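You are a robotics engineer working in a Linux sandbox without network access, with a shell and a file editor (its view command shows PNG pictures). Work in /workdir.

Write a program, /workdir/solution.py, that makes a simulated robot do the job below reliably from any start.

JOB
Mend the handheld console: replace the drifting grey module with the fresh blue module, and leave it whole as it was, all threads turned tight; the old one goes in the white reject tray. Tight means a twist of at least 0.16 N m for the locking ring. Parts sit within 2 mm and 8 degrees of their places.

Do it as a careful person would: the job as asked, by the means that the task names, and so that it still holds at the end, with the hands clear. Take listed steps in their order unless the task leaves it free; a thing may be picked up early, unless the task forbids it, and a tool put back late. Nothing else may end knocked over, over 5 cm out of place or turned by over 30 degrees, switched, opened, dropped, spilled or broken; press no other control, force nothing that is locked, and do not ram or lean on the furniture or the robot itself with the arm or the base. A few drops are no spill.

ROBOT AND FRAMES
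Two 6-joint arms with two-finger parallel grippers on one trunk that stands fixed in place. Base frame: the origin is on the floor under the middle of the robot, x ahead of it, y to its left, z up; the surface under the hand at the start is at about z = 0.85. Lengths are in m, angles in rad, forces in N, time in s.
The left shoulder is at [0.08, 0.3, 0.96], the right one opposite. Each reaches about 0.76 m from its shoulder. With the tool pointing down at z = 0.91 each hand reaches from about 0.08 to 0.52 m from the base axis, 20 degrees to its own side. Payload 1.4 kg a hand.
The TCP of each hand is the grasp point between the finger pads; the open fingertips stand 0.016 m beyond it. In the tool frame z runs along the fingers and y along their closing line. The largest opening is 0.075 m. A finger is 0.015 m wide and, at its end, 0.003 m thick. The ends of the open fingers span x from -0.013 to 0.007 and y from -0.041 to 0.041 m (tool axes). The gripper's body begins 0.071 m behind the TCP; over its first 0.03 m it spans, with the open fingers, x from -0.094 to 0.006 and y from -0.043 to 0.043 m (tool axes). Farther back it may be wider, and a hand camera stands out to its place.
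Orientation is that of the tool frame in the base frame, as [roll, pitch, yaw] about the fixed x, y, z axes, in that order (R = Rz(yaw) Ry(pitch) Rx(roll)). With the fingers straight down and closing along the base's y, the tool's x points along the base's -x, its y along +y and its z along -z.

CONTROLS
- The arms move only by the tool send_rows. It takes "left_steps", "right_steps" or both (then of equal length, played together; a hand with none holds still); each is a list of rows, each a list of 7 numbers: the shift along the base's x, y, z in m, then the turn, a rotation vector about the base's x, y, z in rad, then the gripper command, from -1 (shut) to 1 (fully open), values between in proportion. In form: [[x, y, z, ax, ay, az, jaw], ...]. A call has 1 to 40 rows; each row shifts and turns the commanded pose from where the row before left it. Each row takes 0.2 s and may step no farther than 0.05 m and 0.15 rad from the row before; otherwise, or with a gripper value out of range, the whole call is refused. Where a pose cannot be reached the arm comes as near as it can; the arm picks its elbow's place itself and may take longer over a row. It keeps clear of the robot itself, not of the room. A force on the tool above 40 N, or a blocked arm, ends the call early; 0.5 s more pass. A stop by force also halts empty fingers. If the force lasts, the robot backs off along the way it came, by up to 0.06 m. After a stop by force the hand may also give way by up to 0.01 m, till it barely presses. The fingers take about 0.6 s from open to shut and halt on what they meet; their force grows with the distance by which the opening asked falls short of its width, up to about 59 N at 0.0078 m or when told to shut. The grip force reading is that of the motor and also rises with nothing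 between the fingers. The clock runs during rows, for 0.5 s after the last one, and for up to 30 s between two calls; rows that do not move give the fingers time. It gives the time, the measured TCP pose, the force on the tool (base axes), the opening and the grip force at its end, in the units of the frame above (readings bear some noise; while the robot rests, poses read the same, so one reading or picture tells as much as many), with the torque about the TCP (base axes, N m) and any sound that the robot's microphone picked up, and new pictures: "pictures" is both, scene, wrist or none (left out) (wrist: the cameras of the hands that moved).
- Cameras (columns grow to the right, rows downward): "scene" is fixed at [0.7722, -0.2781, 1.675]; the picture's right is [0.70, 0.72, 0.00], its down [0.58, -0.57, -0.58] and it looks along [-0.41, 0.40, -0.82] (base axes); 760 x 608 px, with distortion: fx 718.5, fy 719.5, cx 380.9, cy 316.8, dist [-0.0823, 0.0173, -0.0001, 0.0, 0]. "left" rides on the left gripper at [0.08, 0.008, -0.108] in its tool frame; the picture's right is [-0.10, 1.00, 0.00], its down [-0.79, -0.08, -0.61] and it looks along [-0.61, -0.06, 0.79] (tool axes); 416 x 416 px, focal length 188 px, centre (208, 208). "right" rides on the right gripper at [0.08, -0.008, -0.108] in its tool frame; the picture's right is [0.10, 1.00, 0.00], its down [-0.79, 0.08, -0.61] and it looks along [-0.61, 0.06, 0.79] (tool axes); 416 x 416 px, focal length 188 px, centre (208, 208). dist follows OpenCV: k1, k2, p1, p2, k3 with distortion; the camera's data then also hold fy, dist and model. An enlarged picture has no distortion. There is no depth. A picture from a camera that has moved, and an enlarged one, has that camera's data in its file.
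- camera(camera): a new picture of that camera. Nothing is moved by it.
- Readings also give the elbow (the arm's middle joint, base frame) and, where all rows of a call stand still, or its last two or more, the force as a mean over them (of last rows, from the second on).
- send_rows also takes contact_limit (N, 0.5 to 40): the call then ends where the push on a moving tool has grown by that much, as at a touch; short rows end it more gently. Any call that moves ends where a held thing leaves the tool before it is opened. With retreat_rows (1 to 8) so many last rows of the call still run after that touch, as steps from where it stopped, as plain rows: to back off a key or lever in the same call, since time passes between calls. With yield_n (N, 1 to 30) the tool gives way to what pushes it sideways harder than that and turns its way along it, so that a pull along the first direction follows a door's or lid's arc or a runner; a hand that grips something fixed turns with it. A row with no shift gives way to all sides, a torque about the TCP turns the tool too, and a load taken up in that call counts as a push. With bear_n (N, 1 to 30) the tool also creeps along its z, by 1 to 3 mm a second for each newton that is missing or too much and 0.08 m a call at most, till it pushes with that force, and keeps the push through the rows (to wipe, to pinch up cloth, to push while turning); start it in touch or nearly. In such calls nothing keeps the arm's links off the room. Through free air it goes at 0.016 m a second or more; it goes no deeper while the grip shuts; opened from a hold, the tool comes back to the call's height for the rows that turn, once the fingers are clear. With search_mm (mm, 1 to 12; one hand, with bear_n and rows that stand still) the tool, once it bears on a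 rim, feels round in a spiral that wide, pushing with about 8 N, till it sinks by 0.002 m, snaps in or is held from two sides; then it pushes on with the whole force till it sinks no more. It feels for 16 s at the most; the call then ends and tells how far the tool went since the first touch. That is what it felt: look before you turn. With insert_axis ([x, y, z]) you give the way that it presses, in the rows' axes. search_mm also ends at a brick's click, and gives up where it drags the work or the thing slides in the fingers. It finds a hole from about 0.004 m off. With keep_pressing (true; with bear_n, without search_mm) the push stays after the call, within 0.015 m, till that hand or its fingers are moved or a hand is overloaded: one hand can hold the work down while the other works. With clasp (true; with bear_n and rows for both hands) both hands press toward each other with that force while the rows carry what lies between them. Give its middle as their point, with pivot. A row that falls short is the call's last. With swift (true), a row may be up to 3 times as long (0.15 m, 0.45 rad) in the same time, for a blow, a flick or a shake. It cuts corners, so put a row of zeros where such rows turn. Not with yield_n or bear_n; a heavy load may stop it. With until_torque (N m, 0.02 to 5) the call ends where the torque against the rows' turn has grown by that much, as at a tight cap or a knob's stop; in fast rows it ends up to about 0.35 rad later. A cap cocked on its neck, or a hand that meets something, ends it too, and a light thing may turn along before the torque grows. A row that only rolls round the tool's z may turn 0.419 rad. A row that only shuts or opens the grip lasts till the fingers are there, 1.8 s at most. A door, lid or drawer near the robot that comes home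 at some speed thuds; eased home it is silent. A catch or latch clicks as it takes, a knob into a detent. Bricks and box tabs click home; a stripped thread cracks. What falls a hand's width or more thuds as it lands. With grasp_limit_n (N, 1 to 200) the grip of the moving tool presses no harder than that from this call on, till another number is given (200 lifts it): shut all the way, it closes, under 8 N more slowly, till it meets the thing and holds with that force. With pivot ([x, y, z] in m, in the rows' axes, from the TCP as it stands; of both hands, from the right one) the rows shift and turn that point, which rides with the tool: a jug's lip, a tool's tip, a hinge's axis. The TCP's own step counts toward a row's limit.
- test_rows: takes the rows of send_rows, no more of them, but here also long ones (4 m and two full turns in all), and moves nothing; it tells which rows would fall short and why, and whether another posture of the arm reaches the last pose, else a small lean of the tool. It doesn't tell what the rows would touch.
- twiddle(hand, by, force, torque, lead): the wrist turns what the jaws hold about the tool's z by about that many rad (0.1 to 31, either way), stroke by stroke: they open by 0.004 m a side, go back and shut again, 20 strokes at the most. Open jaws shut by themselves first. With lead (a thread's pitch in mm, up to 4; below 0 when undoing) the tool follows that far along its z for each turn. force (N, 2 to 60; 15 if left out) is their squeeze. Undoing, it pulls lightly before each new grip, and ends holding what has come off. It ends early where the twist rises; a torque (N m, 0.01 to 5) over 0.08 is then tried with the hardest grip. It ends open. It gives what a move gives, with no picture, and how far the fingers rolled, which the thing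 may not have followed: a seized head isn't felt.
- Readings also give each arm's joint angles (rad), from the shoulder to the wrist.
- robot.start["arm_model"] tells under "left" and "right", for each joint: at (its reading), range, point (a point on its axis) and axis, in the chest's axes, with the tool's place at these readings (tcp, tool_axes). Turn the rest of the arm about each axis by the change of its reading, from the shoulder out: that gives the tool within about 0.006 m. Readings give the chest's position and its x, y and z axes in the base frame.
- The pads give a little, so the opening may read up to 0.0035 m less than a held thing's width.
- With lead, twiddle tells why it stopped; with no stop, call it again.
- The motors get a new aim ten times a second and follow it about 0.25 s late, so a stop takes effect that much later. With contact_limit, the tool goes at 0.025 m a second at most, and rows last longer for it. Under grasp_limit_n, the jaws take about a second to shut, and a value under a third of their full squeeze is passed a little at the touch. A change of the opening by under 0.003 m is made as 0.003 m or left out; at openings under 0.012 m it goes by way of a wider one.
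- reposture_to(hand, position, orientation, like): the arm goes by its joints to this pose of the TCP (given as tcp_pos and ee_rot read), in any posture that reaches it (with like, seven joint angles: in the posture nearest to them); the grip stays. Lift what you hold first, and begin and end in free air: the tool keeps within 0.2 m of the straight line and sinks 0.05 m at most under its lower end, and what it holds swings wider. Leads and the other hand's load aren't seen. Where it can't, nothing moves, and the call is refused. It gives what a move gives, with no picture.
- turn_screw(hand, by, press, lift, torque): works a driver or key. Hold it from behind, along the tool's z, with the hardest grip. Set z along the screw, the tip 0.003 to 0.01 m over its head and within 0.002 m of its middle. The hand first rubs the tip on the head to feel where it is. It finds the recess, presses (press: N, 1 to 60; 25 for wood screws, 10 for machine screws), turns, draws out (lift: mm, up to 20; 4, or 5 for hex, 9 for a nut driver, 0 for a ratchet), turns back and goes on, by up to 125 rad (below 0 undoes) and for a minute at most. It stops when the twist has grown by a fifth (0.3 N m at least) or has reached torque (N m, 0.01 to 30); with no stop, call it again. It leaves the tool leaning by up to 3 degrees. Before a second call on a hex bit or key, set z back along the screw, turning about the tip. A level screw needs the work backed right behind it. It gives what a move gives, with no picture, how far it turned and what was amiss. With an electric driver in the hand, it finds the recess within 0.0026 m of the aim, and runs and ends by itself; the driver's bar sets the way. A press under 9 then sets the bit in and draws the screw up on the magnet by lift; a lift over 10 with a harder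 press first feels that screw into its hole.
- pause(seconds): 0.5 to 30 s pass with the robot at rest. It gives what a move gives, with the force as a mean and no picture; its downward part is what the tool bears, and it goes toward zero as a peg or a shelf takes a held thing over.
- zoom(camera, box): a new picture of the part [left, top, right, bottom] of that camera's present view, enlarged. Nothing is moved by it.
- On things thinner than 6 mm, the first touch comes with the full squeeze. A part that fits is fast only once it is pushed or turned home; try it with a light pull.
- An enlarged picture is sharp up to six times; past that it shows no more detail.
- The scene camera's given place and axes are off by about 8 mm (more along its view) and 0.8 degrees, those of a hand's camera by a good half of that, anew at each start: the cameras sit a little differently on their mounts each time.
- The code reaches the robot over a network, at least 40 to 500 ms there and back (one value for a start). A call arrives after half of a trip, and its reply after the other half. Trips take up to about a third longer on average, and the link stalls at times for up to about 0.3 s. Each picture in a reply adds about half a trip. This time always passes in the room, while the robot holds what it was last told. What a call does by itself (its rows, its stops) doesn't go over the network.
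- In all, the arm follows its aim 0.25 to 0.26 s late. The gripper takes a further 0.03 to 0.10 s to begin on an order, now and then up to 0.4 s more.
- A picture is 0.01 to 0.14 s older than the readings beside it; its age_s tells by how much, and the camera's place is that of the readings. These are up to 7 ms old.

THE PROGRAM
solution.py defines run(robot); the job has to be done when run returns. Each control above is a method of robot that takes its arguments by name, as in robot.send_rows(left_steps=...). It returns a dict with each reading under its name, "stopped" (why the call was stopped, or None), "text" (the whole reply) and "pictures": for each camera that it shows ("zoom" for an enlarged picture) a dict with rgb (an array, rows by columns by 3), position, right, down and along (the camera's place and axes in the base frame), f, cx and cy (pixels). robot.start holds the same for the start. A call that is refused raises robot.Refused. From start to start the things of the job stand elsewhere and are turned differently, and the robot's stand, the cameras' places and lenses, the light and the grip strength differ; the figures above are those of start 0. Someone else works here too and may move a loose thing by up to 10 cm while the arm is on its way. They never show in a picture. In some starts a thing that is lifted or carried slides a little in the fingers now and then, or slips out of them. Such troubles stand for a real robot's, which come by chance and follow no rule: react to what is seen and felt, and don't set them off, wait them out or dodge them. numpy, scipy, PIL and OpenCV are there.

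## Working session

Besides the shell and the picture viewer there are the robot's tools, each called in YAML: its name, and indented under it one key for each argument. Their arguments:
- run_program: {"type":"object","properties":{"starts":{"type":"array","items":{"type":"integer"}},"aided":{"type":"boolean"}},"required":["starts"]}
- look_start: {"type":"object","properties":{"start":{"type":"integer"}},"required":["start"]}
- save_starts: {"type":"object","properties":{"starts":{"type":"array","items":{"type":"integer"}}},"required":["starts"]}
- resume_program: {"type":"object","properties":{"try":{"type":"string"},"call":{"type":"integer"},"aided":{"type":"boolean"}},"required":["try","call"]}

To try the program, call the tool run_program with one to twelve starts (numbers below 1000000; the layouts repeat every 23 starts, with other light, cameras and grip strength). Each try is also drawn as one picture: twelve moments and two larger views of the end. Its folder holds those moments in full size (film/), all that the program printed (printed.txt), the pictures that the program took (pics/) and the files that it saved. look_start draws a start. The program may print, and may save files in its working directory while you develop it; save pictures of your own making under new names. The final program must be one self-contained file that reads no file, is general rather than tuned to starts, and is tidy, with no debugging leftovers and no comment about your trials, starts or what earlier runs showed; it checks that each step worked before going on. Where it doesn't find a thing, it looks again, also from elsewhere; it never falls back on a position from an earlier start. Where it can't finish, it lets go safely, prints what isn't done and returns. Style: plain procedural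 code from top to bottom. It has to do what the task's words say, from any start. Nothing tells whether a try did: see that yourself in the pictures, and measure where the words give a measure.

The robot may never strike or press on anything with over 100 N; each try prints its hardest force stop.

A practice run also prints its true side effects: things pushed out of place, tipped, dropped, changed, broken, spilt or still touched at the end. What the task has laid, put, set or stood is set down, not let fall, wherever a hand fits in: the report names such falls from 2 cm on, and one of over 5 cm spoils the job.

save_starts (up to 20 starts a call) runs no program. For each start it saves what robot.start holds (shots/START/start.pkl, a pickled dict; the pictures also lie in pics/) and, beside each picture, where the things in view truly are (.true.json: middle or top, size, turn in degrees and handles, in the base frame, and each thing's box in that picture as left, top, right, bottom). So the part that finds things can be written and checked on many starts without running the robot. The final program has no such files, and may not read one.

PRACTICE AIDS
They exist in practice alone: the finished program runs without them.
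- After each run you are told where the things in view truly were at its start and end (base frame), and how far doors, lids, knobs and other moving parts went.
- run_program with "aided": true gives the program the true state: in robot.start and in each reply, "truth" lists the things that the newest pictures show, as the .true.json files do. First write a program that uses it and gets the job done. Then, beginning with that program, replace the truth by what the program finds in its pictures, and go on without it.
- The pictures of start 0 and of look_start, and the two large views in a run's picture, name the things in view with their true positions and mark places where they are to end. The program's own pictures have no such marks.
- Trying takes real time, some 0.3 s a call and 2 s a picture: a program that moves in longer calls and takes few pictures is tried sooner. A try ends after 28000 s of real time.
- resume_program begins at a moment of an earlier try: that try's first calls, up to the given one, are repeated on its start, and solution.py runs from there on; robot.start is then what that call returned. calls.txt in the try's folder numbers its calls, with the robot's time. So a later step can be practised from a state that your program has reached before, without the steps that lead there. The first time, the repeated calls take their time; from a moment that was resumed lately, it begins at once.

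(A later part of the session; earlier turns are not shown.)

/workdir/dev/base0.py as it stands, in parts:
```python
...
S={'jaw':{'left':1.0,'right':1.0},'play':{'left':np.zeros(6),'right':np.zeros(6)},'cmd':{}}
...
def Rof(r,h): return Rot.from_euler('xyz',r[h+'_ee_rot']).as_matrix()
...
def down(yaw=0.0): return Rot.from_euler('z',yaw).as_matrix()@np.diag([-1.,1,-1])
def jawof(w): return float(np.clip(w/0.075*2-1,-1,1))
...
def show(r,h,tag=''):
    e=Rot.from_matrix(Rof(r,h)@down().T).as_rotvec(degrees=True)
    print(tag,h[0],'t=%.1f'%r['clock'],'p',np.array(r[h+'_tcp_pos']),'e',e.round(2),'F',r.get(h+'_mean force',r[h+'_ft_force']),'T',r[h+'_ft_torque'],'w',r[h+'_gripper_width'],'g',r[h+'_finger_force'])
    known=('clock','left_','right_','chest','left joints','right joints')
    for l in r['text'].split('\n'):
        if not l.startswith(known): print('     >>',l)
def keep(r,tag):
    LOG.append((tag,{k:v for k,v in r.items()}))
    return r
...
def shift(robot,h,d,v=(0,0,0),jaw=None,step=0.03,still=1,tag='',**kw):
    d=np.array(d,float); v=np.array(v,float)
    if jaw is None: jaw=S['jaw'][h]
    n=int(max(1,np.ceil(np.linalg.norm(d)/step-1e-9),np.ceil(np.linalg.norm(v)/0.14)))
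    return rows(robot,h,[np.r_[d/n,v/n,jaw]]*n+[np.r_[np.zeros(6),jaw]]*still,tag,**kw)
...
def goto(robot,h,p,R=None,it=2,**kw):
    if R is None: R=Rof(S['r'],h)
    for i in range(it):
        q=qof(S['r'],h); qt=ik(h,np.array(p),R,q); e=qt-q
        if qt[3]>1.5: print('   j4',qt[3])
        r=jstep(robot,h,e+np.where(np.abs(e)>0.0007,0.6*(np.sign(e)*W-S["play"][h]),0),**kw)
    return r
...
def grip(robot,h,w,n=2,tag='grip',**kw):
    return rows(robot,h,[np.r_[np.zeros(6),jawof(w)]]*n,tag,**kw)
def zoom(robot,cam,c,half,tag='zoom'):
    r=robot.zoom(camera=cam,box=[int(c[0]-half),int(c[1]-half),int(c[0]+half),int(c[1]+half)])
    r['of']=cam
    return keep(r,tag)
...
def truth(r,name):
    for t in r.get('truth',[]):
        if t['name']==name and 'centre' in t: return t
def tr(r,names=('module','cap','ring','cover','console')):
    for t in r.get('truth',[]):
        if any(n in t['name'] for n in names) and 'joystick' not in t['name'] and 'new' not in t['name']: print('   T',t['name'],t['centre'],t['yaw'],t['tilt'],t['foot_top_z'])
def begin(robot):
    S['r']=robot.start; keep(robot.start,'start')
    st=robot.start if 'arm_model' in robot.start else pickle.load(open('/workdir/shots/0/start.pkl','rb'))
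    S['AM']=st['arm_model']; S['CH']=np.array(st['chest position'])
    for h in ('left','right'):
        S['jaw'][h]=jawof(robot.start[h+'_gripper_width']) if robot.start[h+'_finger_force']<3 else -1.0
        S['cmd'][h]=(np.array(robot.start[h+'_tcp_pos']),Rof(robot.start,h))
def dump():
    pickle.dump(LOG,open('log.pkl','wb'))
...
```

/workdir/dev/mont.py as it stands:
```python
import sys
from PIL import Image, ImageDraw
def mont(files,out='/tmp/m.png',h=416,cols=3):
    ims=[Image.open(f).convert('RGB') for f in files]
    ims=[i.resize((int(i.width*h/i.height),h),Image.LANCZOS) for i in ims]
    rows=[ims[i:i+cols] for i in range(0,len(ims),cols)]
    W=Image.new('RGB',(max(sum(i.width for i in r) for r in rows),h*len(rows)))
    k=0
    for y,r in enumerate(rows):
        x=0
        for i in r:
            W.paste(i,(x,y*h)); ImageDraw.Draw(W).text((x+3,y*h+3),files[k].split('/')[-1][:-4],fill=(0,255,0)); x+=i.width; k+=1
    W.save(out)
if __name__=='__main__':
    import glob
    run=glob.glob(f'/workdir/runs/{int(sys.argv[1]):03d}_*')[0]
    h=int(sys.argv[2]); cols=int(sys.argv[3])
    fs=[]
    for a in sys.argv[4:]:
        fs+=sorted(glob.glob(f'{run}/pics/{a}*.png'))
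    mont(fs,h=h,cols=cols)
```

run_program:
  starts: [0]
  aided: true

```text
start 0: the program ran to its end; ended at 73 s after 57 calls; force stops 0; side effects: handheld is still touched; picture: runs/009_start0/film.png
truly, at the start (base frame, m): fresh blue module middle [0.521, 0.292, 0.861], turned 77.0 degrees; console grip cover middle [0.42, 0.111, 0.874], turned -90.0 degrees; console thumb cap middle [0.432, 0.111, 0.887], turned -90.0 degrees; white reject tray top [0.41, -0.185, 0.854], turned -90.0 degrees; spares tray middle [0.41, 0.225, 0.853], turned -90.0 degrees; white reject tray middle [0.41, -0.185, 0.853], turned -90.0 degrees; rubber stamp middle [0.615, 0.335, 0.889], turned -90.0 degrees; board brush middle [0.595, -0.2, 0.867], turned -10.0 degrees; repair ticket middle [0.587, 0.45, 0.85], turned -90.0 degrees; sponge middle [0.6, 0.17, 0.866]; handheld console middle [0.42, 0.02, 0.873], turned -90.0 degrees; ink pad middle [0.7, 0.445, 0.858], turned -90.0 degrees; flux-stained main board middle [0.613, -0.05, 0.854], turned -90.0 degrees; scrap tray middle [0.72, 0.25, 0.867], turned -90.0 degrees; worn joystick module middle [0.723, 0.272, 0.863], turned -90.0 degrees; new joystick module middle [0.696, 0.16, 0.863], turned -90.0 degrees
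truly, at the end (base frame, m): fresh blue module middle [0.521, 0.292, 0.861], turned 77.0 degrees; locking ring middle [0.433, 0.111, 0.872], turned -90.0 degrees; console grip cover middle [0.398, 0.358, 0.86], turned -92.0 degrees; console thumb cap middle [0.388, 0.252, 0.863], turned -90.0 degrees; drifting grey module middle [0.433, 0.11, 0.875], turned -90.0 degrees; white reject tray top [0.41, -0.185, 0.854], turned -90.0 degrees; handheld console middle [0.42, 0.02, 0.873], turned -90.0 degrees; spares tray middle [0.41, 0.225, 0.853], turned -90.0 degrees; white reject tray middle [0.41, -0.185, 0.853], turned -90.0 degrees; flux-stained main board middle [0.613, -0.05, 0.854], turned -90.0 degrees; sponge middle [0.6, 0.17, 0.866]; board tray middle [0.655, -0.05, 0.856], turned -90.0 degrees; board brush middle [0.595, -0.2, 0.867], turned -10.0 degrees; unsoldered main board middle [0.701, -0.05, 0.854], turned -90.0 degrees; new joystick module middle [0.696, 0.122, 0.863], turned -90.0 degrees; new joystick module middle [0.696, 0.084, 0.863], turned -90.0 degrees
w 0.0539 g 33.5
 l t=57.7 p [0.4196 0.1085 0.9035] e [-0.04  0.63  0.32] F [-0.25, 0.02, -2.11] T [-0.06, -0.03, 0.02] w 0.0539 g 33.4
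 l t=59.0 p [0.4208 0.1087 0.9364] e [-0.32  0.11  0.26] F [-2.95, 1.12, -1.83] T [0.0, -0.03, 0.01] w 0.0539 g 33.3
   T fresh blue module [0.521, 0.292, 0.861] 77.0 0 [0.85, 0.872]
   T locking ring [0.433, 0.111, 0.872] -90.0 0 [0.864, 0.88]
   T console grip cover [0.421, 0.112, 0.925] -92.0 1 [0.915, 0.936]
   T console thumb cap [0.388, 0.252, 0.863] -90.0 0 [0.854, 0.872]
   T drifting grey module [0.433, 0.11, 0.875] -90.0 0 [0.864, 0.886]
   T handheld console [0.42, 0.02, 0.873] -90.0 0 [0.85, 0.896]
 l t=61.7 p [0.3997 0.3603 0.9389] e [ 0.32  0.11 -0.09] F [4.1, 0.6, 0.8] T [0.02, 0.04, 0.01] w 0.0539 g 32.8
 l t=63.2 p [0.3996 0.3585 0.8804] e [-0.49 -0.29 -0.21] F [0.9, -0.7, 1.6] T [0.03, 0.0, -0.02] w 0.0539 g 33.5
 l t=64.3 p [0.4011 0.36   0.8777] e [-0.15 -0.11  0.02] F [-3.8, 0.0, -1.1] T [-0.05, 0.05, -0.03] w 0.0539 g 33.4
   T console grip cover [0.401, 0.358, 0.868] -92.0 1 [0.857, 0.879]
 l t=65.5 p [0.4005 0.3596 0.8734] e [0.03 0.   0.21] F [-3.3, -0.5, 0.7] T [0.0, -0.05, 0.04] w 0.0539 g 33.3
 l t=66.6 p [0.3978 0.3594 0.8731] e [ 0.09  0.52 -0.09] F [3.4, -1.2, -0.4] T [-0.06, -0.01, 0.04] w 0.0539 g 33.1
   T console grip cover [0.398, 0.358, 0.863] -92.0 1 [0.852, 0.874]
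grip l t=67.9 p [0.3973 0.3596 0.8731] e [-0.03  0.63 -0.32] F [1.34, -0.08, -0.09] T [-0.02, 0.0, 0.02] w 0.0747 g 0.0
 l t=69.4 p [0.4025 0.3612 0.9424] e [ 0.09 -0.46  0.09] F [-1.7, 0.0, -2.1] T [0.02, -0.04, -0.03] w 0.0747 g 0.0
   T fresh blue module [0.521, 0.292, 0.861] 77.0 0 [0.85, 0.872]
   T locking ring [0.433, 0.111, 0.872] -90.0 0 [0.864, 0.88]
   T console grip cover [0.398, 0.358, 0.86] -92.0 0 [0.85, 0.87]
   T console thumb cap [0.388, 0.252, 0.863] -90.0 0 [0.854, 0.872]
   T drifting grey module [0.433, 0.11, 0.875] -90.0 0 [0.864, 0.886]
   T handheld console [0.42, 0.02, 0.873] -90.0 0 [0.85, 0.896]
 l t=72.5 p [0.4236 0.1088 0.9335] e [-0.72 -0.4  -0.09] F [-1.9, 0.7, -0.6] T [-0.03, -0.02, -0.02] w 0.0747 g 0.2
   T fresh blue module [0.521, 0.292, 0.861] 77.0 0 [0.85, 0.872]
   T locking ring [0.433, 0.111, 0.872] -90.0 0 [0.864, 0.88]
   T console grip cover [0.398, 0.358, 0.86] -92.0 0 [0.85, 0.87]
   T console thumb cap [0.388, 0.252, 0.863] -90.0 0 [0.854, 0.872]
   T drifting grey module [0.433, 0.11, 0.875] -90.0 0 [0.864, 0.886]
   T handheld console [0.42, 0.02, 0.873] -90.0 0 [0.85, 0.896]
```

```bash
cd /workdir; sed -n '10,48p' runs/009_start0/printed.txt | cut -c1-140; python3 dev/mont.py 9 416 3 '*zoom'
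```

```text
 l t=18.2 p [0.4327 0.1097 0.9009] e [ 0.09 -0.23  0.03] F [2.1, -0.2, 0.0] T [-0.04, 0.06, 0.01] w 0.04 g 0.0
 l t=19.3 p [0.4319 0.1093 0.9063] e [0.09 0.17 0.03] F [-2.5, 1.2, -0.5] T [0.01, -0.02, 0.01] w 0.04 g 0.0
grip l t=22.0 p [0.432  0.1064 0.9056] e [-0.61  0.29 -0.03] F [-0.66, 0.34, -0.21] T [-0.03, 0.03, -0.04] w 0.0189 g 17.2
 l t=23.4 p [0.4316 0.1068 0.9058] e [-0.61  0.4   0.09] F [-3.99, 1.95, -2.8] T [-0.1, -0.03, -0.03] w 0.0189 g 17.2
 l t=24.7 p [0.4313 0.1068 0.9058] e [-0.49  0.52 -0.03] F [-6.38, 3.08, -5.82] T [-0.08, -0.01, 0.02] w 0.0189 g 17.4
 l t=26.0 p [0.4302 0.1072 0.916 ] e [-0.38  0.69 -0.02] F [-2.74, 1.51, -1.42] T [-0.09, -0.01, -0.04] w 0.0189 g 17.6
     >> heard: pop
 l t=27.2 p [0.4302 0.1075 0.9204] e [-0.38  0.63 -0.02] F [-2.25, 1.08, -1.03] T [-0.09, 0.0, -0.02] w 0.0189 g 17.2
 l t=28.5 p [0.4293 0.108  0.9375] e [-0.49  0.52  0.15] F [-5.88, 3.24, -2.31] T [-0.05, -0.02, 0.01] w 0.0189 g 17.2
   T console thumb cap [0.429, 0.112, 0.919] -90.0 0 [0.91, 0.928]
 l t=30.9 p [0.3924 0.252  0.9286] e [0.61 0.17 0.03] F [5.2, -0.7, 1.0] T [-0.05, 0.03, 0.03] w 0.0189 g 17.3
 l t=32.1 p [0.3905 0.2491 0.8859] e [-0.02 -0.92 -0.09] F [0.8, 0.9, 1.6] T [0.04, 0.03, -0.04] w 0.0189 g 16.9
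 l t=33.3 p [0.3887 0.2507 0.8809] e [0.03 0.63 0.09] F [-2.4, -0.6, -0.3] T [0.04, 0.02, 0.01] w 0.0189 g 17.8
   T console thumb cap [0.388, 0.252, 0.864] -90.0 0 [0.855, 0.873]
 l t=34.4 p [0.3898 0.2497 0.8796] e [ 0.09 -0.   -0.21] F [2.9, -0.4, 5.3] T [-0.01, 0.05, 0.01] w 0.0189 g 17.2
 l t=35.6 p [0.3896 0.2501 0.8788] e [0.02 0.11 0.02] F [-1.5, 0.2, 5.9] T [0.03, -0.02, -0.03] w 0.0189 g 17.2
   T console thumb cap [0.388, 0.252, 0.863] -90.0 0 [0.854, 0.872]
grip l t=36.9 p [0.3899 0.2501 0.8712] e [-0.03  0.69 -0.03] F [-0.49, -0.08, 2.91] T [0.03, 0.01, -0.01] w 0.0397 g 0.0
 l t=38.2 p [0.3886 0.2506 0.8955] e [0.09 0.34 0.21] F [-0.6, 0.4, -2.1] T [-0.02, -0.02, -0.04] w 0.0397 g 0.0
   T console thumb cap [0.388, 0.252, 0.863] -90.0 0 [0.854, 0.872]
 l t=39.7 p [0.3898 0.25   0.9293] e [ 0.02  0.17 -0.09] F [-0.2, 1.1, -1.7] T [0.04, -0.04, 0.01] w 0.0747 g 0.2
 l t=41.6 p [0.4196 0.1079 0.9341] e [-0.61 -0.57 -0.09] F [-5.3, 2.2, -1.6] T [-0.05, -0.03, -0.02] w 0.0747 g 0.0
 l t=42.9 p [0.4198 0.111  0.8874] e [0.49 0.   0.32] F [0.0, 0.2, 1.2] T [-0.04, 0.03, -0.03] w 0.0747 g 0.0
 l t=43.9 p [0.4217 0.1072 0.8883] e [-0.09 -0.17 -0.09] F [-3.5, 2.3, -0.4] T [0.02, -0.01, 0.01] w 0.0747 g 0.2
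 l t=45.0 p [0.4223 0.1086 0.885 ] e [-0.21 -0.4   0.09] F [4.2, -3.0, 0.6] T [0.0, 0.0, 0.03] w 0.0747 g 0.1
grip l t=46.9 p [0.4215 0.1078 0.8849] e [-0.61 -0.12  0.21] F [0.61, -0.46, 0.07] T [0.02, -0.03, 0.14] w 0.0549 g 34.0
 l t=48.4 p [0.4209 0.1079 0.8853] e [-0.49 -0.    0.21] F [-1.46, 0.43, -2.64] T [-0.04, -0.06, 0.16] w 0.0549 g 33.8
 l t=49.6 p [0.4207 0.108  0.8854] e [-0.49  0.11  0.21] F [-3.27, 0.84, -3.99] T [-0.07, -0.07, 0.13] w 0.0546 g 33.6
 l t=50.9 p [0.4206 0.1082 0.8856] e [-0.49  0.11  0.21] F [-4.66, 1.59, -5.64] T [-0.07, -0.1, 0.1] w 0.0546 g 34.0
 l t=52.1 p [0.4201 0.1078 0.8858] e [-0.21  0.51  0.44] F [-5.92, 2.91, -6.57] T [-0.16, -0.02, 0.12] w 0.0546 g 32.6
 l t=53.4 p [0.4201 0.1079 0.886 ] e [-0.21  0.51  0.44] F [-6.01, 2.17, -8.73] T [-0.17, 0.0, 0.11] w 0.0546 g 33.0
 l t=55.2 p [0.4212 0.1077 0.9009] e [-0.21  0.17  0.44] F [1.67, -1.07, -1.1] T [0.01, 0.02, 0.04] w 0.0539 g 33.7
     >> heard: pop
 l t=56.5 p [0.4198 0.1084 0.9019] e [-0.09  0.52  0.38] F [-2.17, 0.89, -2.25] T [0.02, -0.01, 0.04] w 0.0539 g 33.5
 l t=57.7 p [0.4196 0.1085 0.9035] e [-0.04  0.63  0.32] F [-0.25, 0.02, -2.11] T [-0.06, -0.03, 0.02] w 0.0539 g 33.4
 l t=59.0 p [0.4208 0.1087 0.9364] e [-0.32  0.11  0.26] F [-2.95, 1.12, -1.83] T [0.0, -0.03, 0.01] w 0.0539 g 33.3
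   T fresh blue module [0.521, 0.292, 0.861] 77.0 0 [0.85, 0.872]
   T locking ring [0.433, 0.111, 0.872] -90.0 0 [0.864, 0.88]
   T console grip cover [0.421, 0.112, 0.925] -92.0 1 [0.915, 0.936]
```

View /tmp/m.png

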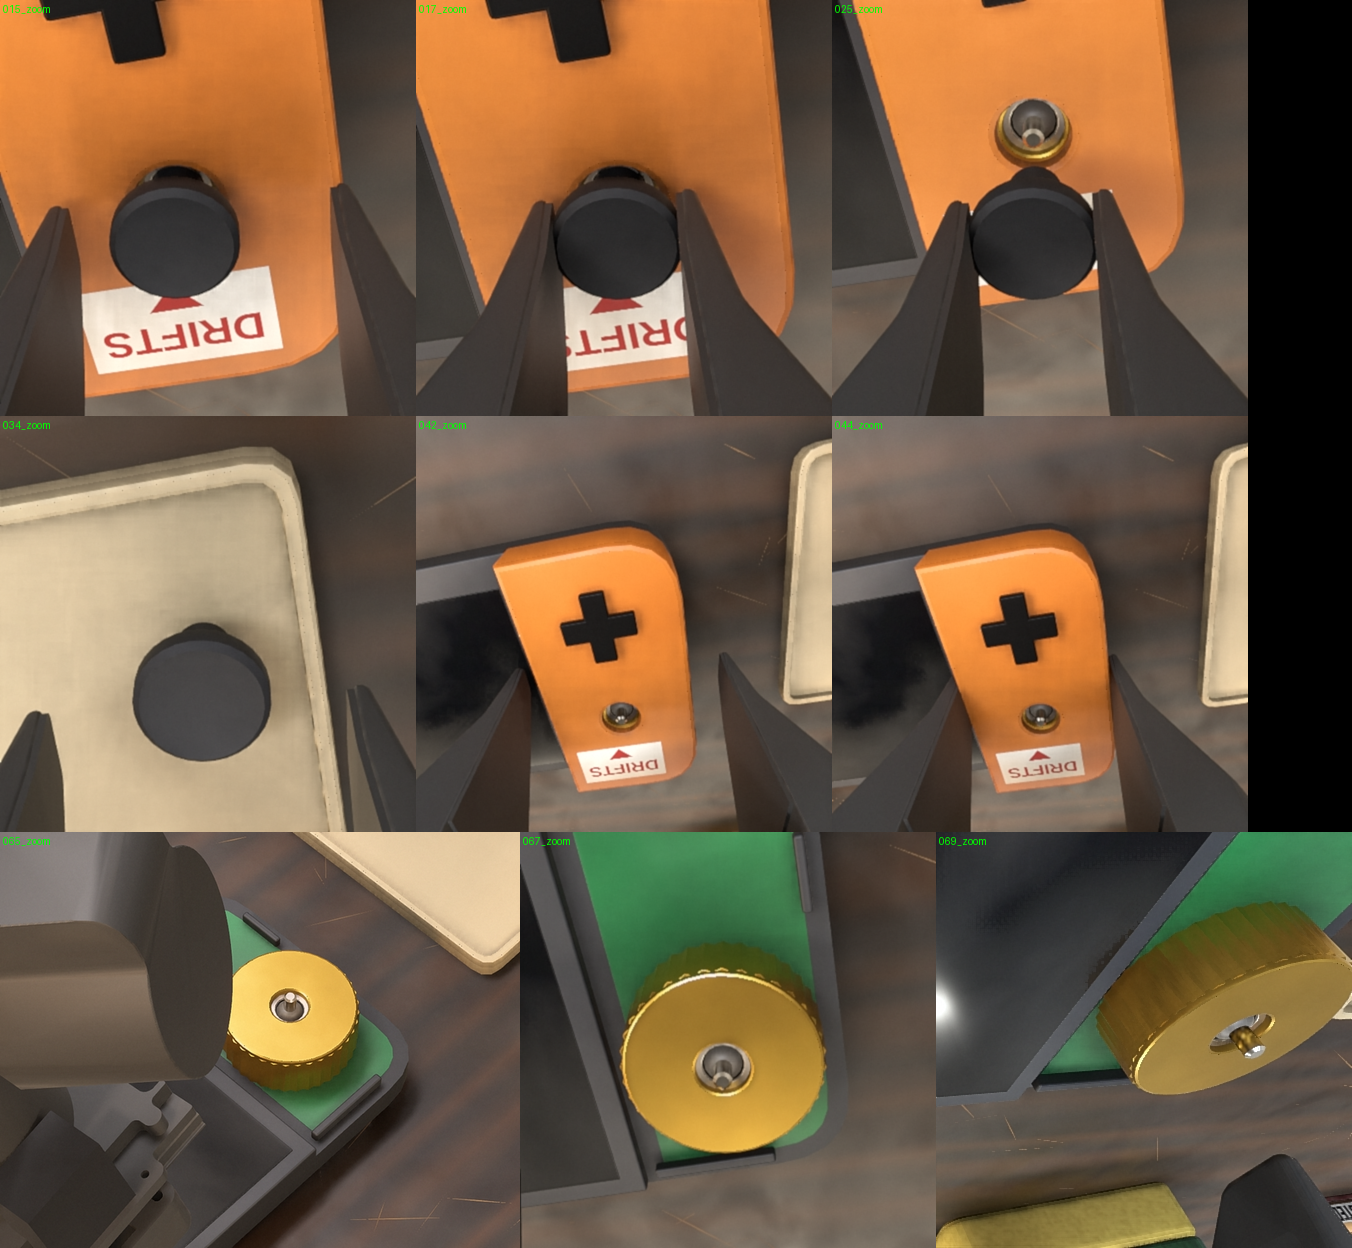

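```bash
cd /workdir; cat >> dev/base0.py <<'E'
def twid(robot,h,**kw):
    r=robot.twiddle(hand=h,**kw); S['r']=r; S['cmd'][h]=(np.array(r[h+'_tcp_pos']),Rof(r,h)); S['jaw'][h]=jawof(r[h+'_gripper_width']) if r[h+'_finger_force']<3 else -1
    show(r,h,'twiddle'); return keep(r,'twiddle')
def cam(robot,c): return keep(robot.camera(camera=c),'cam')
E
cat > dev/e1.py <<'E'
def run(robot):
    begin(robot); L='left'
    print(robot.start.keys())
    S['jaw']['left']=1
    goto(robot,L,[0.433,0.108,0.92],down(-0.6),it=1,jaw=jawof(0.06))
    r=goto(robot,L,[0.433,0.108,0.887],down(-0.6),it=2)
    zoom(robot,L,(208,200),60)
    grip(robot,L,0,grasp_limit_n=40)
    zoom(robot,L,(208,200),60)
    for i in range(12):
        r=shift(robot,L,[0,0,0],[0,0,0.03 if i<6 else 0.25],pictures='wrist'); tr(r,['ring','handheld'])
    grip(robot,L,0.056)
    r=goto(robot,L,[0.433,0.108,0.887],down(0),it=2)
    for i in range(4):
        r=twid(robot,L,by=-3.14,force=20,lead=-2); tr(cam(robot,L),['ring','handheld'])
        if r[L+'_finger_force']>5: break
    zoom(robot,L,(208,200),60)
    dump()
E
cat dev/base0.py dev/e1.py > solution.py; tail -3 runs/009_start0/calls.txt
```

```text
55 72.7 s zoom
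56 72.9 s camera
57 73.2 s zoom
```

resume_program:
  try: "009_start0"
  call: 57
  aided: true

```text
start 0: the program ran to its end; ended at 212 s after 26 calls; force stops 0; side effects: handheld is still touched; handheld ring is still touched; picture: runs/010_start0/film.png
truly, at the start (base frame, m): fresh blue module middle [0.521, 0.292, 0.861], turned 77.0 degrees; console grip cover middle [0.42, 0.111, 0.874], turned -90.0 degrees; console thumb cap middle [0.432, 0.111, 0.887], turned -90.0 degrees; white reject tray top [0.41, -0.185, 0.854], turned -90.0 degrees; spares tray middle [0.41, 0.225, 0.853], turned -90.0 degrees; white reject tray middle [0.41, -0.185, 0.853], turned -90.0 degrees; rubber stamp middle [0.615, 0.335, 0.889], turned -90.0 degrees; board brush middle [0.595, -0.2, 0.867], turned -10.0 degrees; repair ticket middle [0.587, 0.45, 0.85], turned -90.0 degrees; sponge middle [0.6, 0.17, 0.866]; handheld console middle [0.42, 0.02, 0.873], turned -90.0 degrees; ink pad middle [0.7, 0.445, 0.858], turned -90.0 degrees; flux-stained main board middle [0.613, -0.05, 0.854], turned -90.0 degrees; scrap tray middle [0.72, 0.25, 0.867], turned -90.0 degrees; worn joystick module middle [0.723, 0.272, 0.863], turned -90.0 degrees; new joystick module middle [0.696, 0.16, 0.863], turned -90.0 degrees
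truly, at the end (base frame, m): fresh blue module middle [0.521, 0.292, 0.861], turned 77.0 degrees; locking ring middle [0.432, 0.11, 0.872], turned -80.0 degrees; console grip cover middle [0.398, 0.358, 0.86], turned -92.0 degrees; drifting grey module middle [0.432, 0.109, 0.875], turned -90.0 degrees; white reject tray top [0.41, -0.185, 0.854], turned -90.0 degrees; handheld console middle [0.42, 0.019, 0.873], turned -90.0 degrees; spares tray middle [0.41, 0.225, 0.853], turned -90.0 degrees; sponge middle [0.6, 0.17, 0.866]; white reject tray middle [0.41, -0.185, 0.853], turned -90.0 degrees; flux-stained main board middle [0.613, -0.05, 0.854], turned -90.0 degrees; board tray middle [0.655, -0.05, 0.856], turned -90.0 degrees; board brush middle [0.595, -0.2, 0.867], turned -10.0 degrees; new joystick module middle [0.696, 0.122, 0.863], turned -90.0 degrees; new joystick module middle [0.696, 0.084, 0.863], turned -90.0 degrees; new joystick module middle [0.696, 0.16, 0.863], turned -90.0 degrees; unsoldered main board middle [0.701, -0.05, 0.854], turned -90.0 degrees
0.111, 0.872] -90.0 0 [0.864, 0.88]
   T handheld console [0.42, 0.02, 0.873] -90.0 0 [0.85, 0.896]
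 l t=87.8 p [0.4308 0.1061 0.9023] e [ 0.5   0.8  -1.07] F [3.0, -2.4, 0.5] T [-0.01, -0.02, -0.01] w 0.0 g 1.3
   T locking ring [0.433, 0.111, 0.872] -90.0 0 [0.864, 0.88]
   T handheld console [0.42, 0.02, 0.873] -90.0 0 [0.85, 0.896]
 l t=89.2 p [0.4317 0.1063 0.9022] e [ 0.61  1.   13.21] F [5.1, -3.2, 0.9] T [0.01, 0.0, -0.02] w 0.0 g 1.0
   T locking ring [0.433, 0.111, 0.872] -90.0 0 [0.864, 0.88]
   T handheld console [0.42, 0.02, 0.873] -90.0 0 [0.85, 0.896]
 l t=90.5 p [0.4316 0.1063 0.9023] e [ 0.57  0.97 27.47] F [5.5, -2.0, 0.8] T [0.03, 0.0, 0.01] w 0.0 g 0.6
   T locking ring [0.433, 0.111, 0.872] -90.0 0 [0.864, 0.88]
   T handheld console [0.42, 0.02, 0.873] -90.0 0 [0.85, 0.896]
 l t=91.8 p [0.4318 0.1061 0.9024] e [ 0.33  0.56 41.51] F [4.9, -2.7, 0.3] T [-0.01, 0.05, -0.02] w 0.0 g 0.6
   T locking ring [0.433, 0.111, 0.872] -90.0 0 [0.864, 0.88]
   T handheld console [0.42, 0.02, 0.873] -90.0 0 [0.85, 0.896]
 l t=93.2 p [0.4319 0.1063 0.9026] e [ 0.26  0.61 56.18] F [3.9, 0.0, 1.2] T [0.01, -0.01, 0.03] w 0.0 g 1.2
   T locking ring [0.433, 0.111, 0.872] -90.0 0 [0.864, 0.88]
   T handheld console [0.42, 0.02, 0.873] -90.0 0 [0.85, 0.896]
 l t=94.5 p [0.4318 0.1066 0.9026] e [ 0.18  0.65 70.51] F [3.1, -0.2, 0.1] T [0.02, -0.04, -0.06] w 0.0 g 1.3
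   T locking ring [0.433, 0.111, 0.872] -90.0 0 [0.864, 0.88]
   T handheld console [0.42, 0.02, 0.873] -90.0 0 [0.85, 0.896]
grip l t=96.0 p [0.4301 0.1081 0.9034] e [ 0.6   0.8  70.68] F [3.02, -1.11, 0.85] T [0.03, 0.01, -0.04] w 0.0558 g 0.0
 l t=98.7 p [0.4357 0.107  0.8898] e [ 0.72 -0.69  0.32] F [-4.5, 2.2, -0.2] T [0.0, -0.01, 0.04] w 0.0558 g 0.1
 l t=99.8 p [0.4334 0.1075 0.8849] e [0.09 0.   0.09] F [2.9, -1.9, 0.8] T [-0.04, -0.02, 0.05] w 0.0558 g 0.1
twiddle l t=169.6 p [0.4385 0.1078 0.8875] e [-0.7  -0.08 90.91] F [1.06, -0.12, 1.0] T [0.01, 0.01, -0.03] w 0.0747 g 0.1
     >> fingers rolled: -0.175
     >> strokes: 3
   T locking ring [0.434, 0.11, 0.872] -80.0 0 [0.864, 0.88]
   T handheld console [0.421, 0.019, 0.873] -91.0 0 [0.85, 0.896]
twiddle l t=211.5 p [0.4423 0.1072 0.8814] e [-2.06 -0.46 96.07] F [-0.17, 0.48, 2.51] T [0.01, -0.03, -0.01] w 0.057 g 17.1
     >> fingers rolled: 0.0
     >> strokes: 0
     >> stopped: the grip shut on nothing
   T locking ring [0.432, 0.11, 0.872] -80.0 0 [0.864, 0.88]
   T handheld console [0.42, 0.019, 0.873] -90.0 0 [0.85, 0.896]
```

```bash
cd /workdir; sed -n '1,12p' runs/010_start0/printed.txt | cut -c1-160; cat runs/010_start0/calls.txt | tail -8;  python3 dev/mont.py 10 416 3 '*zoom'
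```

```text
dict_keys(['stopped', 'text', 'clock', 'left_tcp_pos', 'left_ee_rot', 'left_ft_force', 'left_ft_torque', 'left_gripper_width', 'left_finger_force', 'left_joint 
 l t=74.7 p [0.4288 0.1082 0.9249] e [  0.05   0.11 -18.43] F [-4.6, 2.7, -1.6] T [0.0, -0.03, 0.04] w 0.0598 g 0.0
     >> left hand out of reach, approached as far as the arm can: row 4 (row 4: the arm would meet the other arm; short by 0.003 m and 0.122 rad)
 l t=75.6 p [0.4325 0.1079 0.9115] e [ -0.15  -0.26 -24.9 ] F [2.7, -1.0, 3.1] T [-0.03, 0.02, 0.07] w 0.0598 g 0.0
     >> left hand out of reach, approached as far as the arm can: row 1 (row 1: the arm would meet the other arm; short by 0.004 m and 0.017 rad)
 l t=76.4 p [0.4324 0.108  0.9114] e [ -0.1   -0.27 -24.9 ] F [0.6, 0.4, 1.3] T [0.0, 0.02, 0.04] w 0.0598 g 0.0
     >> left hand out of reach, approached as far as the arm can: row 1 (row 1: the arm would meet the other arm; short by 0.013 m and 0.087 rad)
grip l t=79.5 p [0.4314 0.1079 0.9082] e [  0.23   0.07 -25.13] F [-1.07, 0.92, 0.33] T [-0.02, 0.04, 0.02] w 0.0 g 0.6
 l t=80.8 p [0.4305 0.1079 0.9083] e [  0.26   0.24 -24.1 ] F [-2.7, 2.8, -1.9] T [0.0, 0.0, -0.04] w 0.0 g 0.7
   T locking ring [0.433, 0.111, 0.872] -90.0 0 [0.864, 0.88]
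   T handheld console [0.42, 0.02, 0.873] -90.0 0 [0.85, 0.896]
 l t=81.9 p [0.4303 0.1077 0.9086] e [  0.26   0.24 -22.38] F [-4.6, 2.2, -1.5] T [0.02, -0.02, -0.03] w 0.0 g 0.9
76 96.0 s send_rows
77 98.7 s send_rows
78 99.8 s send_rows
79 169.6 s twiddle
80 169.7 s camera
81 211.5 s twiddle
82 211.7 s camera
83 211.9 s zoom
```

View /tmp/m.png

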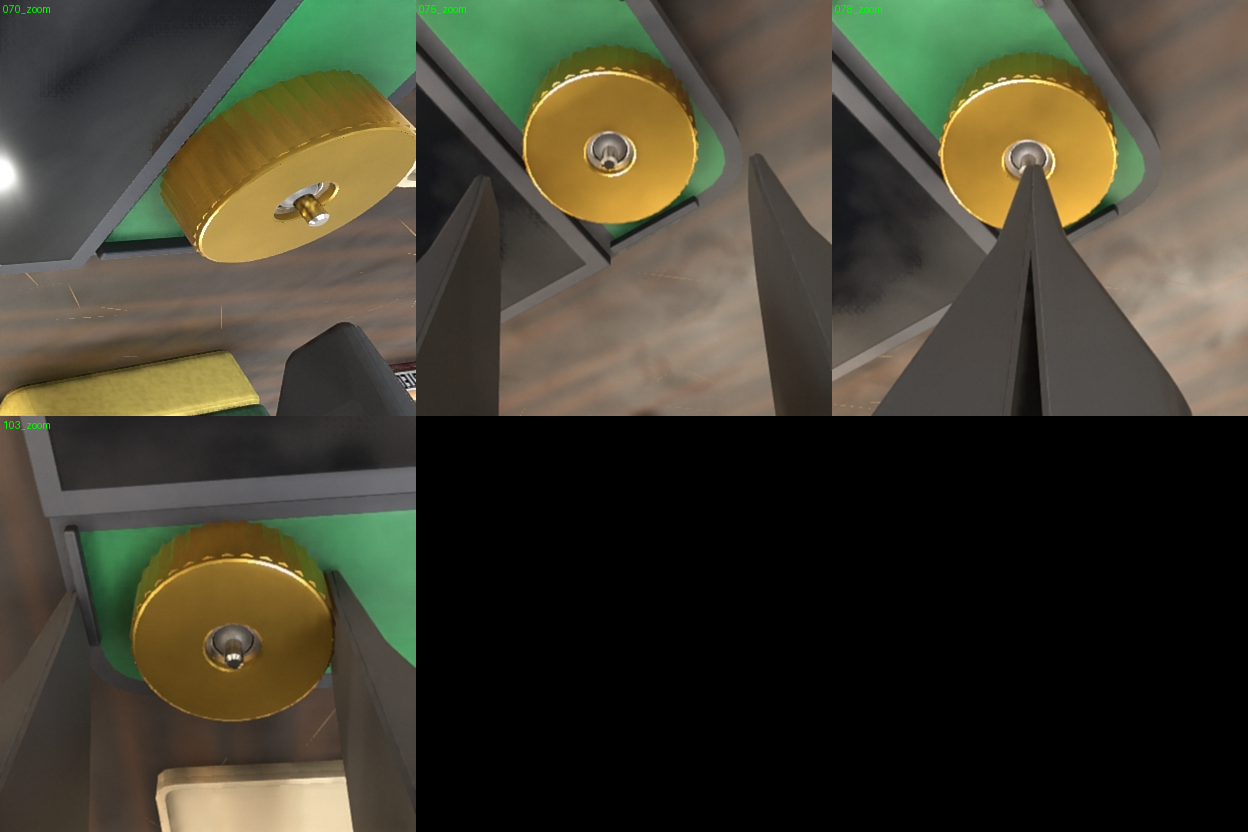

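```bash
cd /workdir; cat > dev/e1.py <<'E'
def run(robot):
    begin(robot); L='left'
    S['jaw']['left']=1
    c=np.array([0.434,0.108,0.887])
    goto(robot,L,[0.433,0.108,0.92],down(0),it=1,jaw=jawof(0.06))
    for k in range(14):
        r=goto(robot,L,c,down(0),it=1,jaw=jawof(0.06))
        grip(robot,L,0,n=1,grasp_limit_n=40)
        if k==0:
            for i in range(8):
                r=shift(robot,L,[0,0,0],[0,0,0.02],pictures='wrist'); tr(r,['ring'])
            r=shift(robot,L,[0,0,0],[0,0,1.24],pictures='wrist'); tr(r,['ring','handheld'])
        else:
            r=shift(robot,L,[0,0,0],[0,0,1.4],pictures='wrist'); tr(r,['ring'])
        r=shift(robot,L,[0,0,0.007],pictures='wrist'); tr(r,['ring'])
        if truth(r,'locking ring')['centre'][2]>0.878: break
        r=shift(robot,L,[0,0,-0.007])
        grip(robot,L,0.06,n=1)
        c[2]=0.887+truth(cam(robot,L),'locking ring')['centre'][2]-0.872
    zoom(robot,L,(208,200),60)
    dump()
E
cat dev/base0.py dev/e1.py > solution.py
```

```text
(no output)
```

resume_program:
  try: "009_start0"
  call: 57
  aided: true

```text
start 0: the program ran to its end; ended at 235 s after 108 calls; force stops 0; side effects: handheld is still touched; picture: runs/011_start0/film.png
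truly, at the start (base frame, m): fresh blue module middle [0.521, 0.292, 0.861], turned 77.0 degrees; console grip cover middle [0.42, 0.111, 0.874], turned -90.0 degrees; console thumb cap middle [0.432, 0.111, 0.887], turned -90.0 degrees; white reject tray top [0.41, -0.185, 0.854], turned -90.0 degrees; spares tray middle [0.41, 0.225, 0.853], turned -90.0 degrees; white reject tray middle [0.41, -0.185, 0.853], turned -90.0 degrees; rubber stamp middle [0.615, 0.335, 0.889], turned -90.0 degrees; board brush middle [0.595, -0.2, 0.867], turned -10.0 degrees; repair ticket middle [0.587, 0.45, 0.85], turned -90.0 degrees; sponge middle [0.6, 0.17, 0.866]; handheld console middle [0.42, 0.02, 0.873], turned -90.0 degrees; ink pad middle [0.7, 0.445, 0.858], turned -90.0 degrees; flux-stained main board middle [0.613, -0.05, 0.854], turned -90.0 degrees; scrap tray middle [0.72, 0.25, 0.867], turned -90.0 degrees; worn joystick module middle [0.723, 0.272, 0.863], turned -90.0 degrees; new joystick module middle [0.696, 0.16, 0.863], turned -90.0 degrees
truly, at the end (base frame, m): fresh blue module middle [0.521, 0.292, 0.861], turned 77.0 degrees; locking ring middle [0.432, 0.111, 0.874], turned -51.0 degrees; console grip cover middle [0.398, 0.358, 0.86], turned -92.0 degrees; drifting grey module middle [0.433, 0.11, 0.875], turned -90.0 degrees; white reject tray top [0.41, -0.185, 0.854], turned -90.0 degrees; handheld console middle [0.421, 0.02, 0.873], turned -90.0 degrees; spares tray middle [0.41, 0.225, 0.853], turned -90.0 degrees; white reject tray middle [0.41, -0.185, 0.853], turned -90.0 degrees; sponge middle [0.6, 0.17, 0.866]; flux-stained main board middle [0.613, -0.05, 0.854], turned -90.0 degrees; board tray middle [0.655, -0.05, 0.856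], turned -90.0 degrees; board brush middle [0.595, -0.2, 0.867], turned -10.0 degrees; new joystick module middle [0.696, 0.122, 0.863], turned -90.0 degrees; new joystick module middle [0.696, 0.084, 0.863], turned -90.0 degrees; new joystick module middle [0.696, 0.16, 0.863], turned -90.0 degrees; unsoldered main board middle [0.701, -0.05, 0.854], turned -90.0 degrees
 -0.03] w 0.0605 g 0.0
 l t=204.9 p [0.4323 0.105  0.8895] e [0.61 0.63 0.2 ] F [-5.0, 3.4, -1.5] T [-0.01, -0.04, 0.02] w 0.0605 g 0.0
grip l t=206.3 p [0.4329 0.1054 0.889 ] e [ 1.3   0.63 -0.21] F [-3.78, 2.42, -0.34] T [-0.03, 0.02, 0.0] w 0.0434 g 34.7
 l t=209.2 p [0.4366 0.1086 0.8908] e [ 0.57  0.15 79.68] F [4.4, -0.7, 3.9] T [0.06, 0.03, -0.04] w 0.0431 g 34.5
   T locking ring [0.432, 0.111, 0.874] 150.0 3 [0.865, 0.884]
 l t=210.3 p [0.4359 0.1087 0.8909] e [ 0.76  0.31 79.79] F [1.4, 0.4, -0.3] T [-0.01, -0.02, -0.03] w 0.0431 g 34.3
   T locking ring [0.432, 0.111, 0.874] 150.0 3 [0.865, 0.884]
 l t=211.5 p [0.4365 0.1085 0.8905] e [ 0.47  0.07 79.79] F [5.0, 0.4, 4.0] T [0.03, 0.09, -0.02] w 0.0431 g 34.4
grip l t=212.5 p [0.4331 0.1072 0.8868] e [ 0.48  1.13 79.78] F [3.21, -0.94, 1.38] T [0.03, 0.01, -0.01] w 0.0601 g 0.1
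 l t=215.8 p [0.4328 0.1064 0.8891] e [ 1.07  0.4  -0.09] F [-5.0, 2.4, -0.6] T [-0.07, -0.04, 0.04] w 0.0601 g 0.0
grip l t=217.3 p [0.4344 0.1053 0.8901] e [ 1.18 -0.   -0.38] F [-1.51, 1.02, 0.11] T [0.02, 0.01, -0.01] w 0.0443 g 35.2
 l t=220.1 p [0.4372 0.1095 0.8917] e [ 0.88  0.17 79.5 ] F [5.2, -1.6, 4.4] T [0.01, 0.03, -0.09] w 0.0443 g 35.2
   T locking ring [0.432, 0.111, 0.874] -131.0 2 [0.865, 0.884]
 l t=221.3 p [0.4367 0.1098 0.8917] e [ 1.02  0.29 79.5 ] F [0.6, 1.1, 0.3] T [-0.02, -0.03, -0.05] w 0.0443 g 35.3
   T locking ring [0.432, 0.111, 0.874] -131.0 2 [0.865, 0.884]
 l t=222.6 p [0.437  0.1096 0.8913] e [ 0.83  0.13 79.56] F [3.3, 0.2, 3.1] T [0.0, 0.07, -0.07] w 0.0443 g 35.2
grip l t=223.6 p [0.4362 0.1085 0.8914] e [ 0.98  0.24 79.39] F [0.39, 0.75, 1.81] T [0.08, 0.01, -0.04] w 0.0605 g 0.0
 l t=226.7 p [0.4342 0.1061 0.8847] e [0.43 0.29 0.78] F [-4.9, 3.8, 0.3] T [-0.03, -0.02, 0.06] w 0.0605 g 0.0
grip l t=228.2 p [0.4347 0.1053 0.8843] e [0.2  0.4  0.49] F [-1.39, 1.02, 1.07] T [0.01, 0.0, 0.03] w 0.0443 g 34.9
 l t=231.0 p [0.4369 0.1107 0.8858] e [-1.05  0.42 80.02] F [4.0, -0.7, 4.2] T [0.03, 0.0, -0.04] w 0.0443 g 35.0
   T locking ring [0.432, 0.111, 0.874] -51.0 1 [0.865, 0.883]
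 l t=232.2 p [0.4361 0.1109 0.8861] e [-0.83  0.44 80.02] F [-3.1, 3.0, -0.2] T [-0.02, -0.04, -0.05] w 0.0443 g 35.3
   T locking ring [0.432, 0.111, 0.874] -51.0 1 [0.865, 0.883]
 l t=233.3 p [0.4368 0.1105 0.8855] e [-0.88  0.4  80.54] F [3.7, 1.4, 4.5] T [-0.03, 0.02, -0.02] w 0.0443 g 34.7
grip l t=234.4 p [0.4353 0.108  0.8857] e [-1.17  1.05 80.3 ] F [1.43, 0.28, 2.23] T [0.08, 0.0, 0.0] w 0.0601 g 0.1
```

```bash
cd /workdir; cut -c1-140 runs/011_start0/printed.txt | head -50
```

```text
 l t=74.4 p [0.433  0.1087 0.9188] e [0.61 0.57 0.09] F [-9.0, 3.4, -2.1] T [-0.02, -0.01, 0.02] w 0.0598 g 0.0
 l t=75.5 p [0.4332 0.1075 0.8851] e [0.09 0.29 0.09] F [5.0, -2.9, 2.1] T [-0.02, 0.03, 0.02] w 0.0598 g 0.1
grip l t=76.9 p [0.4333 0.107  0.885 ] e [-0.09  0.23  0.09] F [5.5, -2.61, 1.36] T [0.07, 0.03, 0.01] w 0.0443 g 35.1
 l t=78.0 p [0.4334 0.1073 0.8849] e [-0.09  0.23  0.21] F [4.8, -2.0, 0.5] T [0.01, 0.09, -0.1] w 0.0443 g 35.1
   T locking ring [0.433, 0.111, 0.872] -90.0 0 [0.864, 0.88]
 l t=79.1 p [0.4333 0.1074 0.8849] e [-0.21  0.11  0.38] F [2.9, -2.6, 1.1] T [0.12, 0.04, -0.28] w 0.0443 g 34.8
   T locking ring [0.433, 0.111, 0.872] -90.0 0 [0.864, 0.88]
 l t=80.3 p [0.4335 0.1074 0.8849] e [-0.09  0.11  1.07] F [3.4, -2.0, 1.5] T [0.09, 0.05, -0.31] w 0.0443 g 34.6
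   T locking ring [0.433, 0.111, 0.872] -89.0 0 [0.864, 0.88]
 l t=81.4 p [0.4335 0.1073 0.885 ] e [-0.09  0.11  2.1 ] F [5.1, -1.6, 0.9] T [0.05, 0.1, -0.34] w 0.0443 g 34.7
   T locking ring [0.433, 0.111, 0.872] -88.0 0 [0.864, 0.88]
 l t=82.5 p [0.4336 0.1073 0.885 ] e [-0.09 -0.    3.19] F [4.4, -2.3, 2.5] T [0.06, 0.05, -0.33] w 0.0443 g 34.9
   T locking ring [0.433, 0.111, 0.872] -87.0 0 [0.864, 0.88]
 l t=83.7 p [0.4336 0.1072 0.885 ] e [-0.09 -0.    4.39] F [5.6, -2.1, 0.7] T [-0.01, 0.06, -0.31] w 0.0443 g 35.1
   T locking ring [0.433, 0.111, 0.872] -86.0 0 [0.864, 0.88]
 l t=84.8 p [0.4337 0.1073 0.885 ] e [-0.21 -0.01  5.48] F [5.1, -1.7, 0.5] T [0.06, 0.07, -0.32] w 0.0443 g 35.4
   T locking ring [0.432, 0.111, 0.872] -85.0 0 [0.864, 0.88]
 l t=85.9 p [0.4339 0.1072 0.8848] e [-0.2  -0.07  6.62] F [5.3, -2.4, 2.5] T [0.08, 0.1, -0.34] w 0.0443 g 35.1
   T locking ring [0.432, 0.111, 0.872] -84.0 0 [0.864, 0.88]
 l t=88.7 p [0.4365 0.1091 0.886 ] e [-0.21 -0.58 79.62] F [0.7, -0.2, 0.0] T [0.04, -0.01, -0.07] w 0.0443 g 35.2
   T locking ring [0.432, 0.111, 0.873] -10.0 0 [0.864, 0.881]
   T handheld console [0.42, 0.02, 0.873] -90.0 0 [0.85, 0.896]
 l t=89.8 p [0.4356 0.1093 0.8862] e [ 0.06 -0.52 79.79] F [-5.7, 2.4, -5.3] T [-0.11, -0.24, -0.03] w 0.0443 g 35.3
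   T locking ring [0.432, 0.111, 0.873] -10.0 0 [0.864, 0.881]
 l t=91.0 p [0.4363 0.1086 0.8858] e [-0.21 -0.58 79.79] F [2.1, 0.2, 0.4] T [-0.03, -0.08, -0.05] w 0.0443 g 35.0
grip l t=91.8 p [0.4364 0.1082 0.8858] e [-0.22 -0.76 80.19] F [2.81, -0.61, 0.45] T [0.01, 0.01, -0.03] w 0.0605 g 0.1
 l t=95.1 p [0.4323 0.1045 0.8915] e [0.21 0.29 0.09] F [-0.2, 0.5, -0.2] T [-0.03, 0.02, 0.02] w 0.0605 g 0.2
grip l t=96.5 p [0.4317 0.1058 0.8915] e [ 0.49  0.4  -0.09] F [-3.24, 1.76, 0.02] T [0.0, -0.06, 0.07] w 0.0443 g 34.6
 l t=99.4 p [0.4365 0.1084 0.8927] e [-0.32 -0.26 79.1 ] F [2.6, 0.8, 2.5] T [-0.05, -0.24, -0.07] w 0.0443 g 35.1
   T locking ring [0.433, 0.111, 0.873] 69.0 0 [0.865, 0.881]
 l t=100.5 p [0.4357 0.1084 0.893 ] e [-0.17 -0.14 79.27] F [1.0, 2.8, -1.1] T [-0.14, -0.18, -0.12] w 0.0443 g 35.3
   T locking ring [0.433, 0.111, 0.873] 69.0 0 [0.865, 0.881]
 l t=101.7 p [0.4362 0.1084 0.8928] e [-0.4  -0.25 79.39] F [4.0, 0.3, 3.2] T [0.01, 0.01, -0.09] w 0.0443 g 35.0
grip l t=102.7 p [0.4357 0.1067 0.8925] e [-0.39 -0.17 79.79] F [2.42, -0.11, 1.72] T [0.07, -0.01, -0.06] w 0.0605 g 0.0
 l t=105.8 p [0.4316 0.1064 0.8855] e [0.78 0.57 0.2 ] F [-3.3, 1.0, -0.1] T [-0.03, -0.01, 0.04] w 0.0605 g 0.0
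grip l t=107.3 p [0.4312 0.106  0.8852] e [0.78 0.97 0.08] F [-4.61, 2.19, -0.49] T [-0.34, -0.14, 0.11] w 0.0434 g 33.7
 l t=110.1 p [0.4362 0.108  0.8863] e [-0.51  0.95 79.9 ] F [5.5, -0.4, 2.5] T [0.1, 0.27, -0.14] w 0.0434 g 34.4
   T locking ring [0.433, 0.111, 0.873] 149.0 0 [0.865, 0.881]
 l t=111.3 p [0.4352 0.1084 0.8865] e [-0.41  1.12 80.01] F [0.2, 1.4, -1.8] T [-0.09, 0.05, -0.07] w 0.0434 g 34.2
   T locking ring [0.433, 0.111, 0.873] 150.0 0 [0.865, 0.881]
 l t=112.4 p [0.4361 0.1082 0.8863] e [-0.55  1.   80.01] F [4.2, 0.0, 2.3] T [-0.03, 0.12, -0.07] w 0.0434 g 34.3
grip l t=113.5 p [0.433  0.106  0.8855] e [-0.13  1.19 79.9 ] F [2.14, -0.05, 1.28] T [0.01, -0.02, -0.02] w 0.0605 g 0.2
 l t=116.8 p [0.4353 0.1089 0.8863] e [1.01 0.17 0.09] F [-4.6, 2.0, -1.7] T [-0.04, 0.01, 0.02] w 0.0605 g 0.1
grip l t=118.2 p [0.4359 0.1064 0.8857] e [ 0.49  0.11 -0.09] F [-2.18, 1.1, 0.2] T [-0.09, 0.02, 0.05] w 0.0443 g 35.1
 l t=121.1 p [0.4377 0.1115 0.8864] e [ 1.1   0.58 79.1 ] F [3.2, 0.9, 2.7] T [0.0, 0.02, -0.06] w 0.0446 g 36.0
   T locking ring [0.433, 0.112, 0.873] -130.0 0 [0.865, 0.881]
 l t=122.2 p [0.4369 0.1121 0.8868] e [ 1.24  0.7  79.33] F [1.1, 0.7, -2.4] T [-0.09, -0.05, -0.07] w 0.0446 g 36.8
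   T locking ring [0.433, 0.112, 0.873] -130.0 0 [0.865, 0.881]
 l t=123.3 p [0.4376 0.1118 0.8866] e [ 1.1   0.59 79.39] F [4.6, -0.1, 1.5] T [0.03, 0.0, -0.07] w 0.0446 g 36.3
grip l t=124.4 p [0.4368 0.112  0.8865] e [ 1.2   0.75 79.5 ] F [2.35, 0.07, 2.05] T [0.07, -0.02, -0.07] w 0.0595 g 0.0
```

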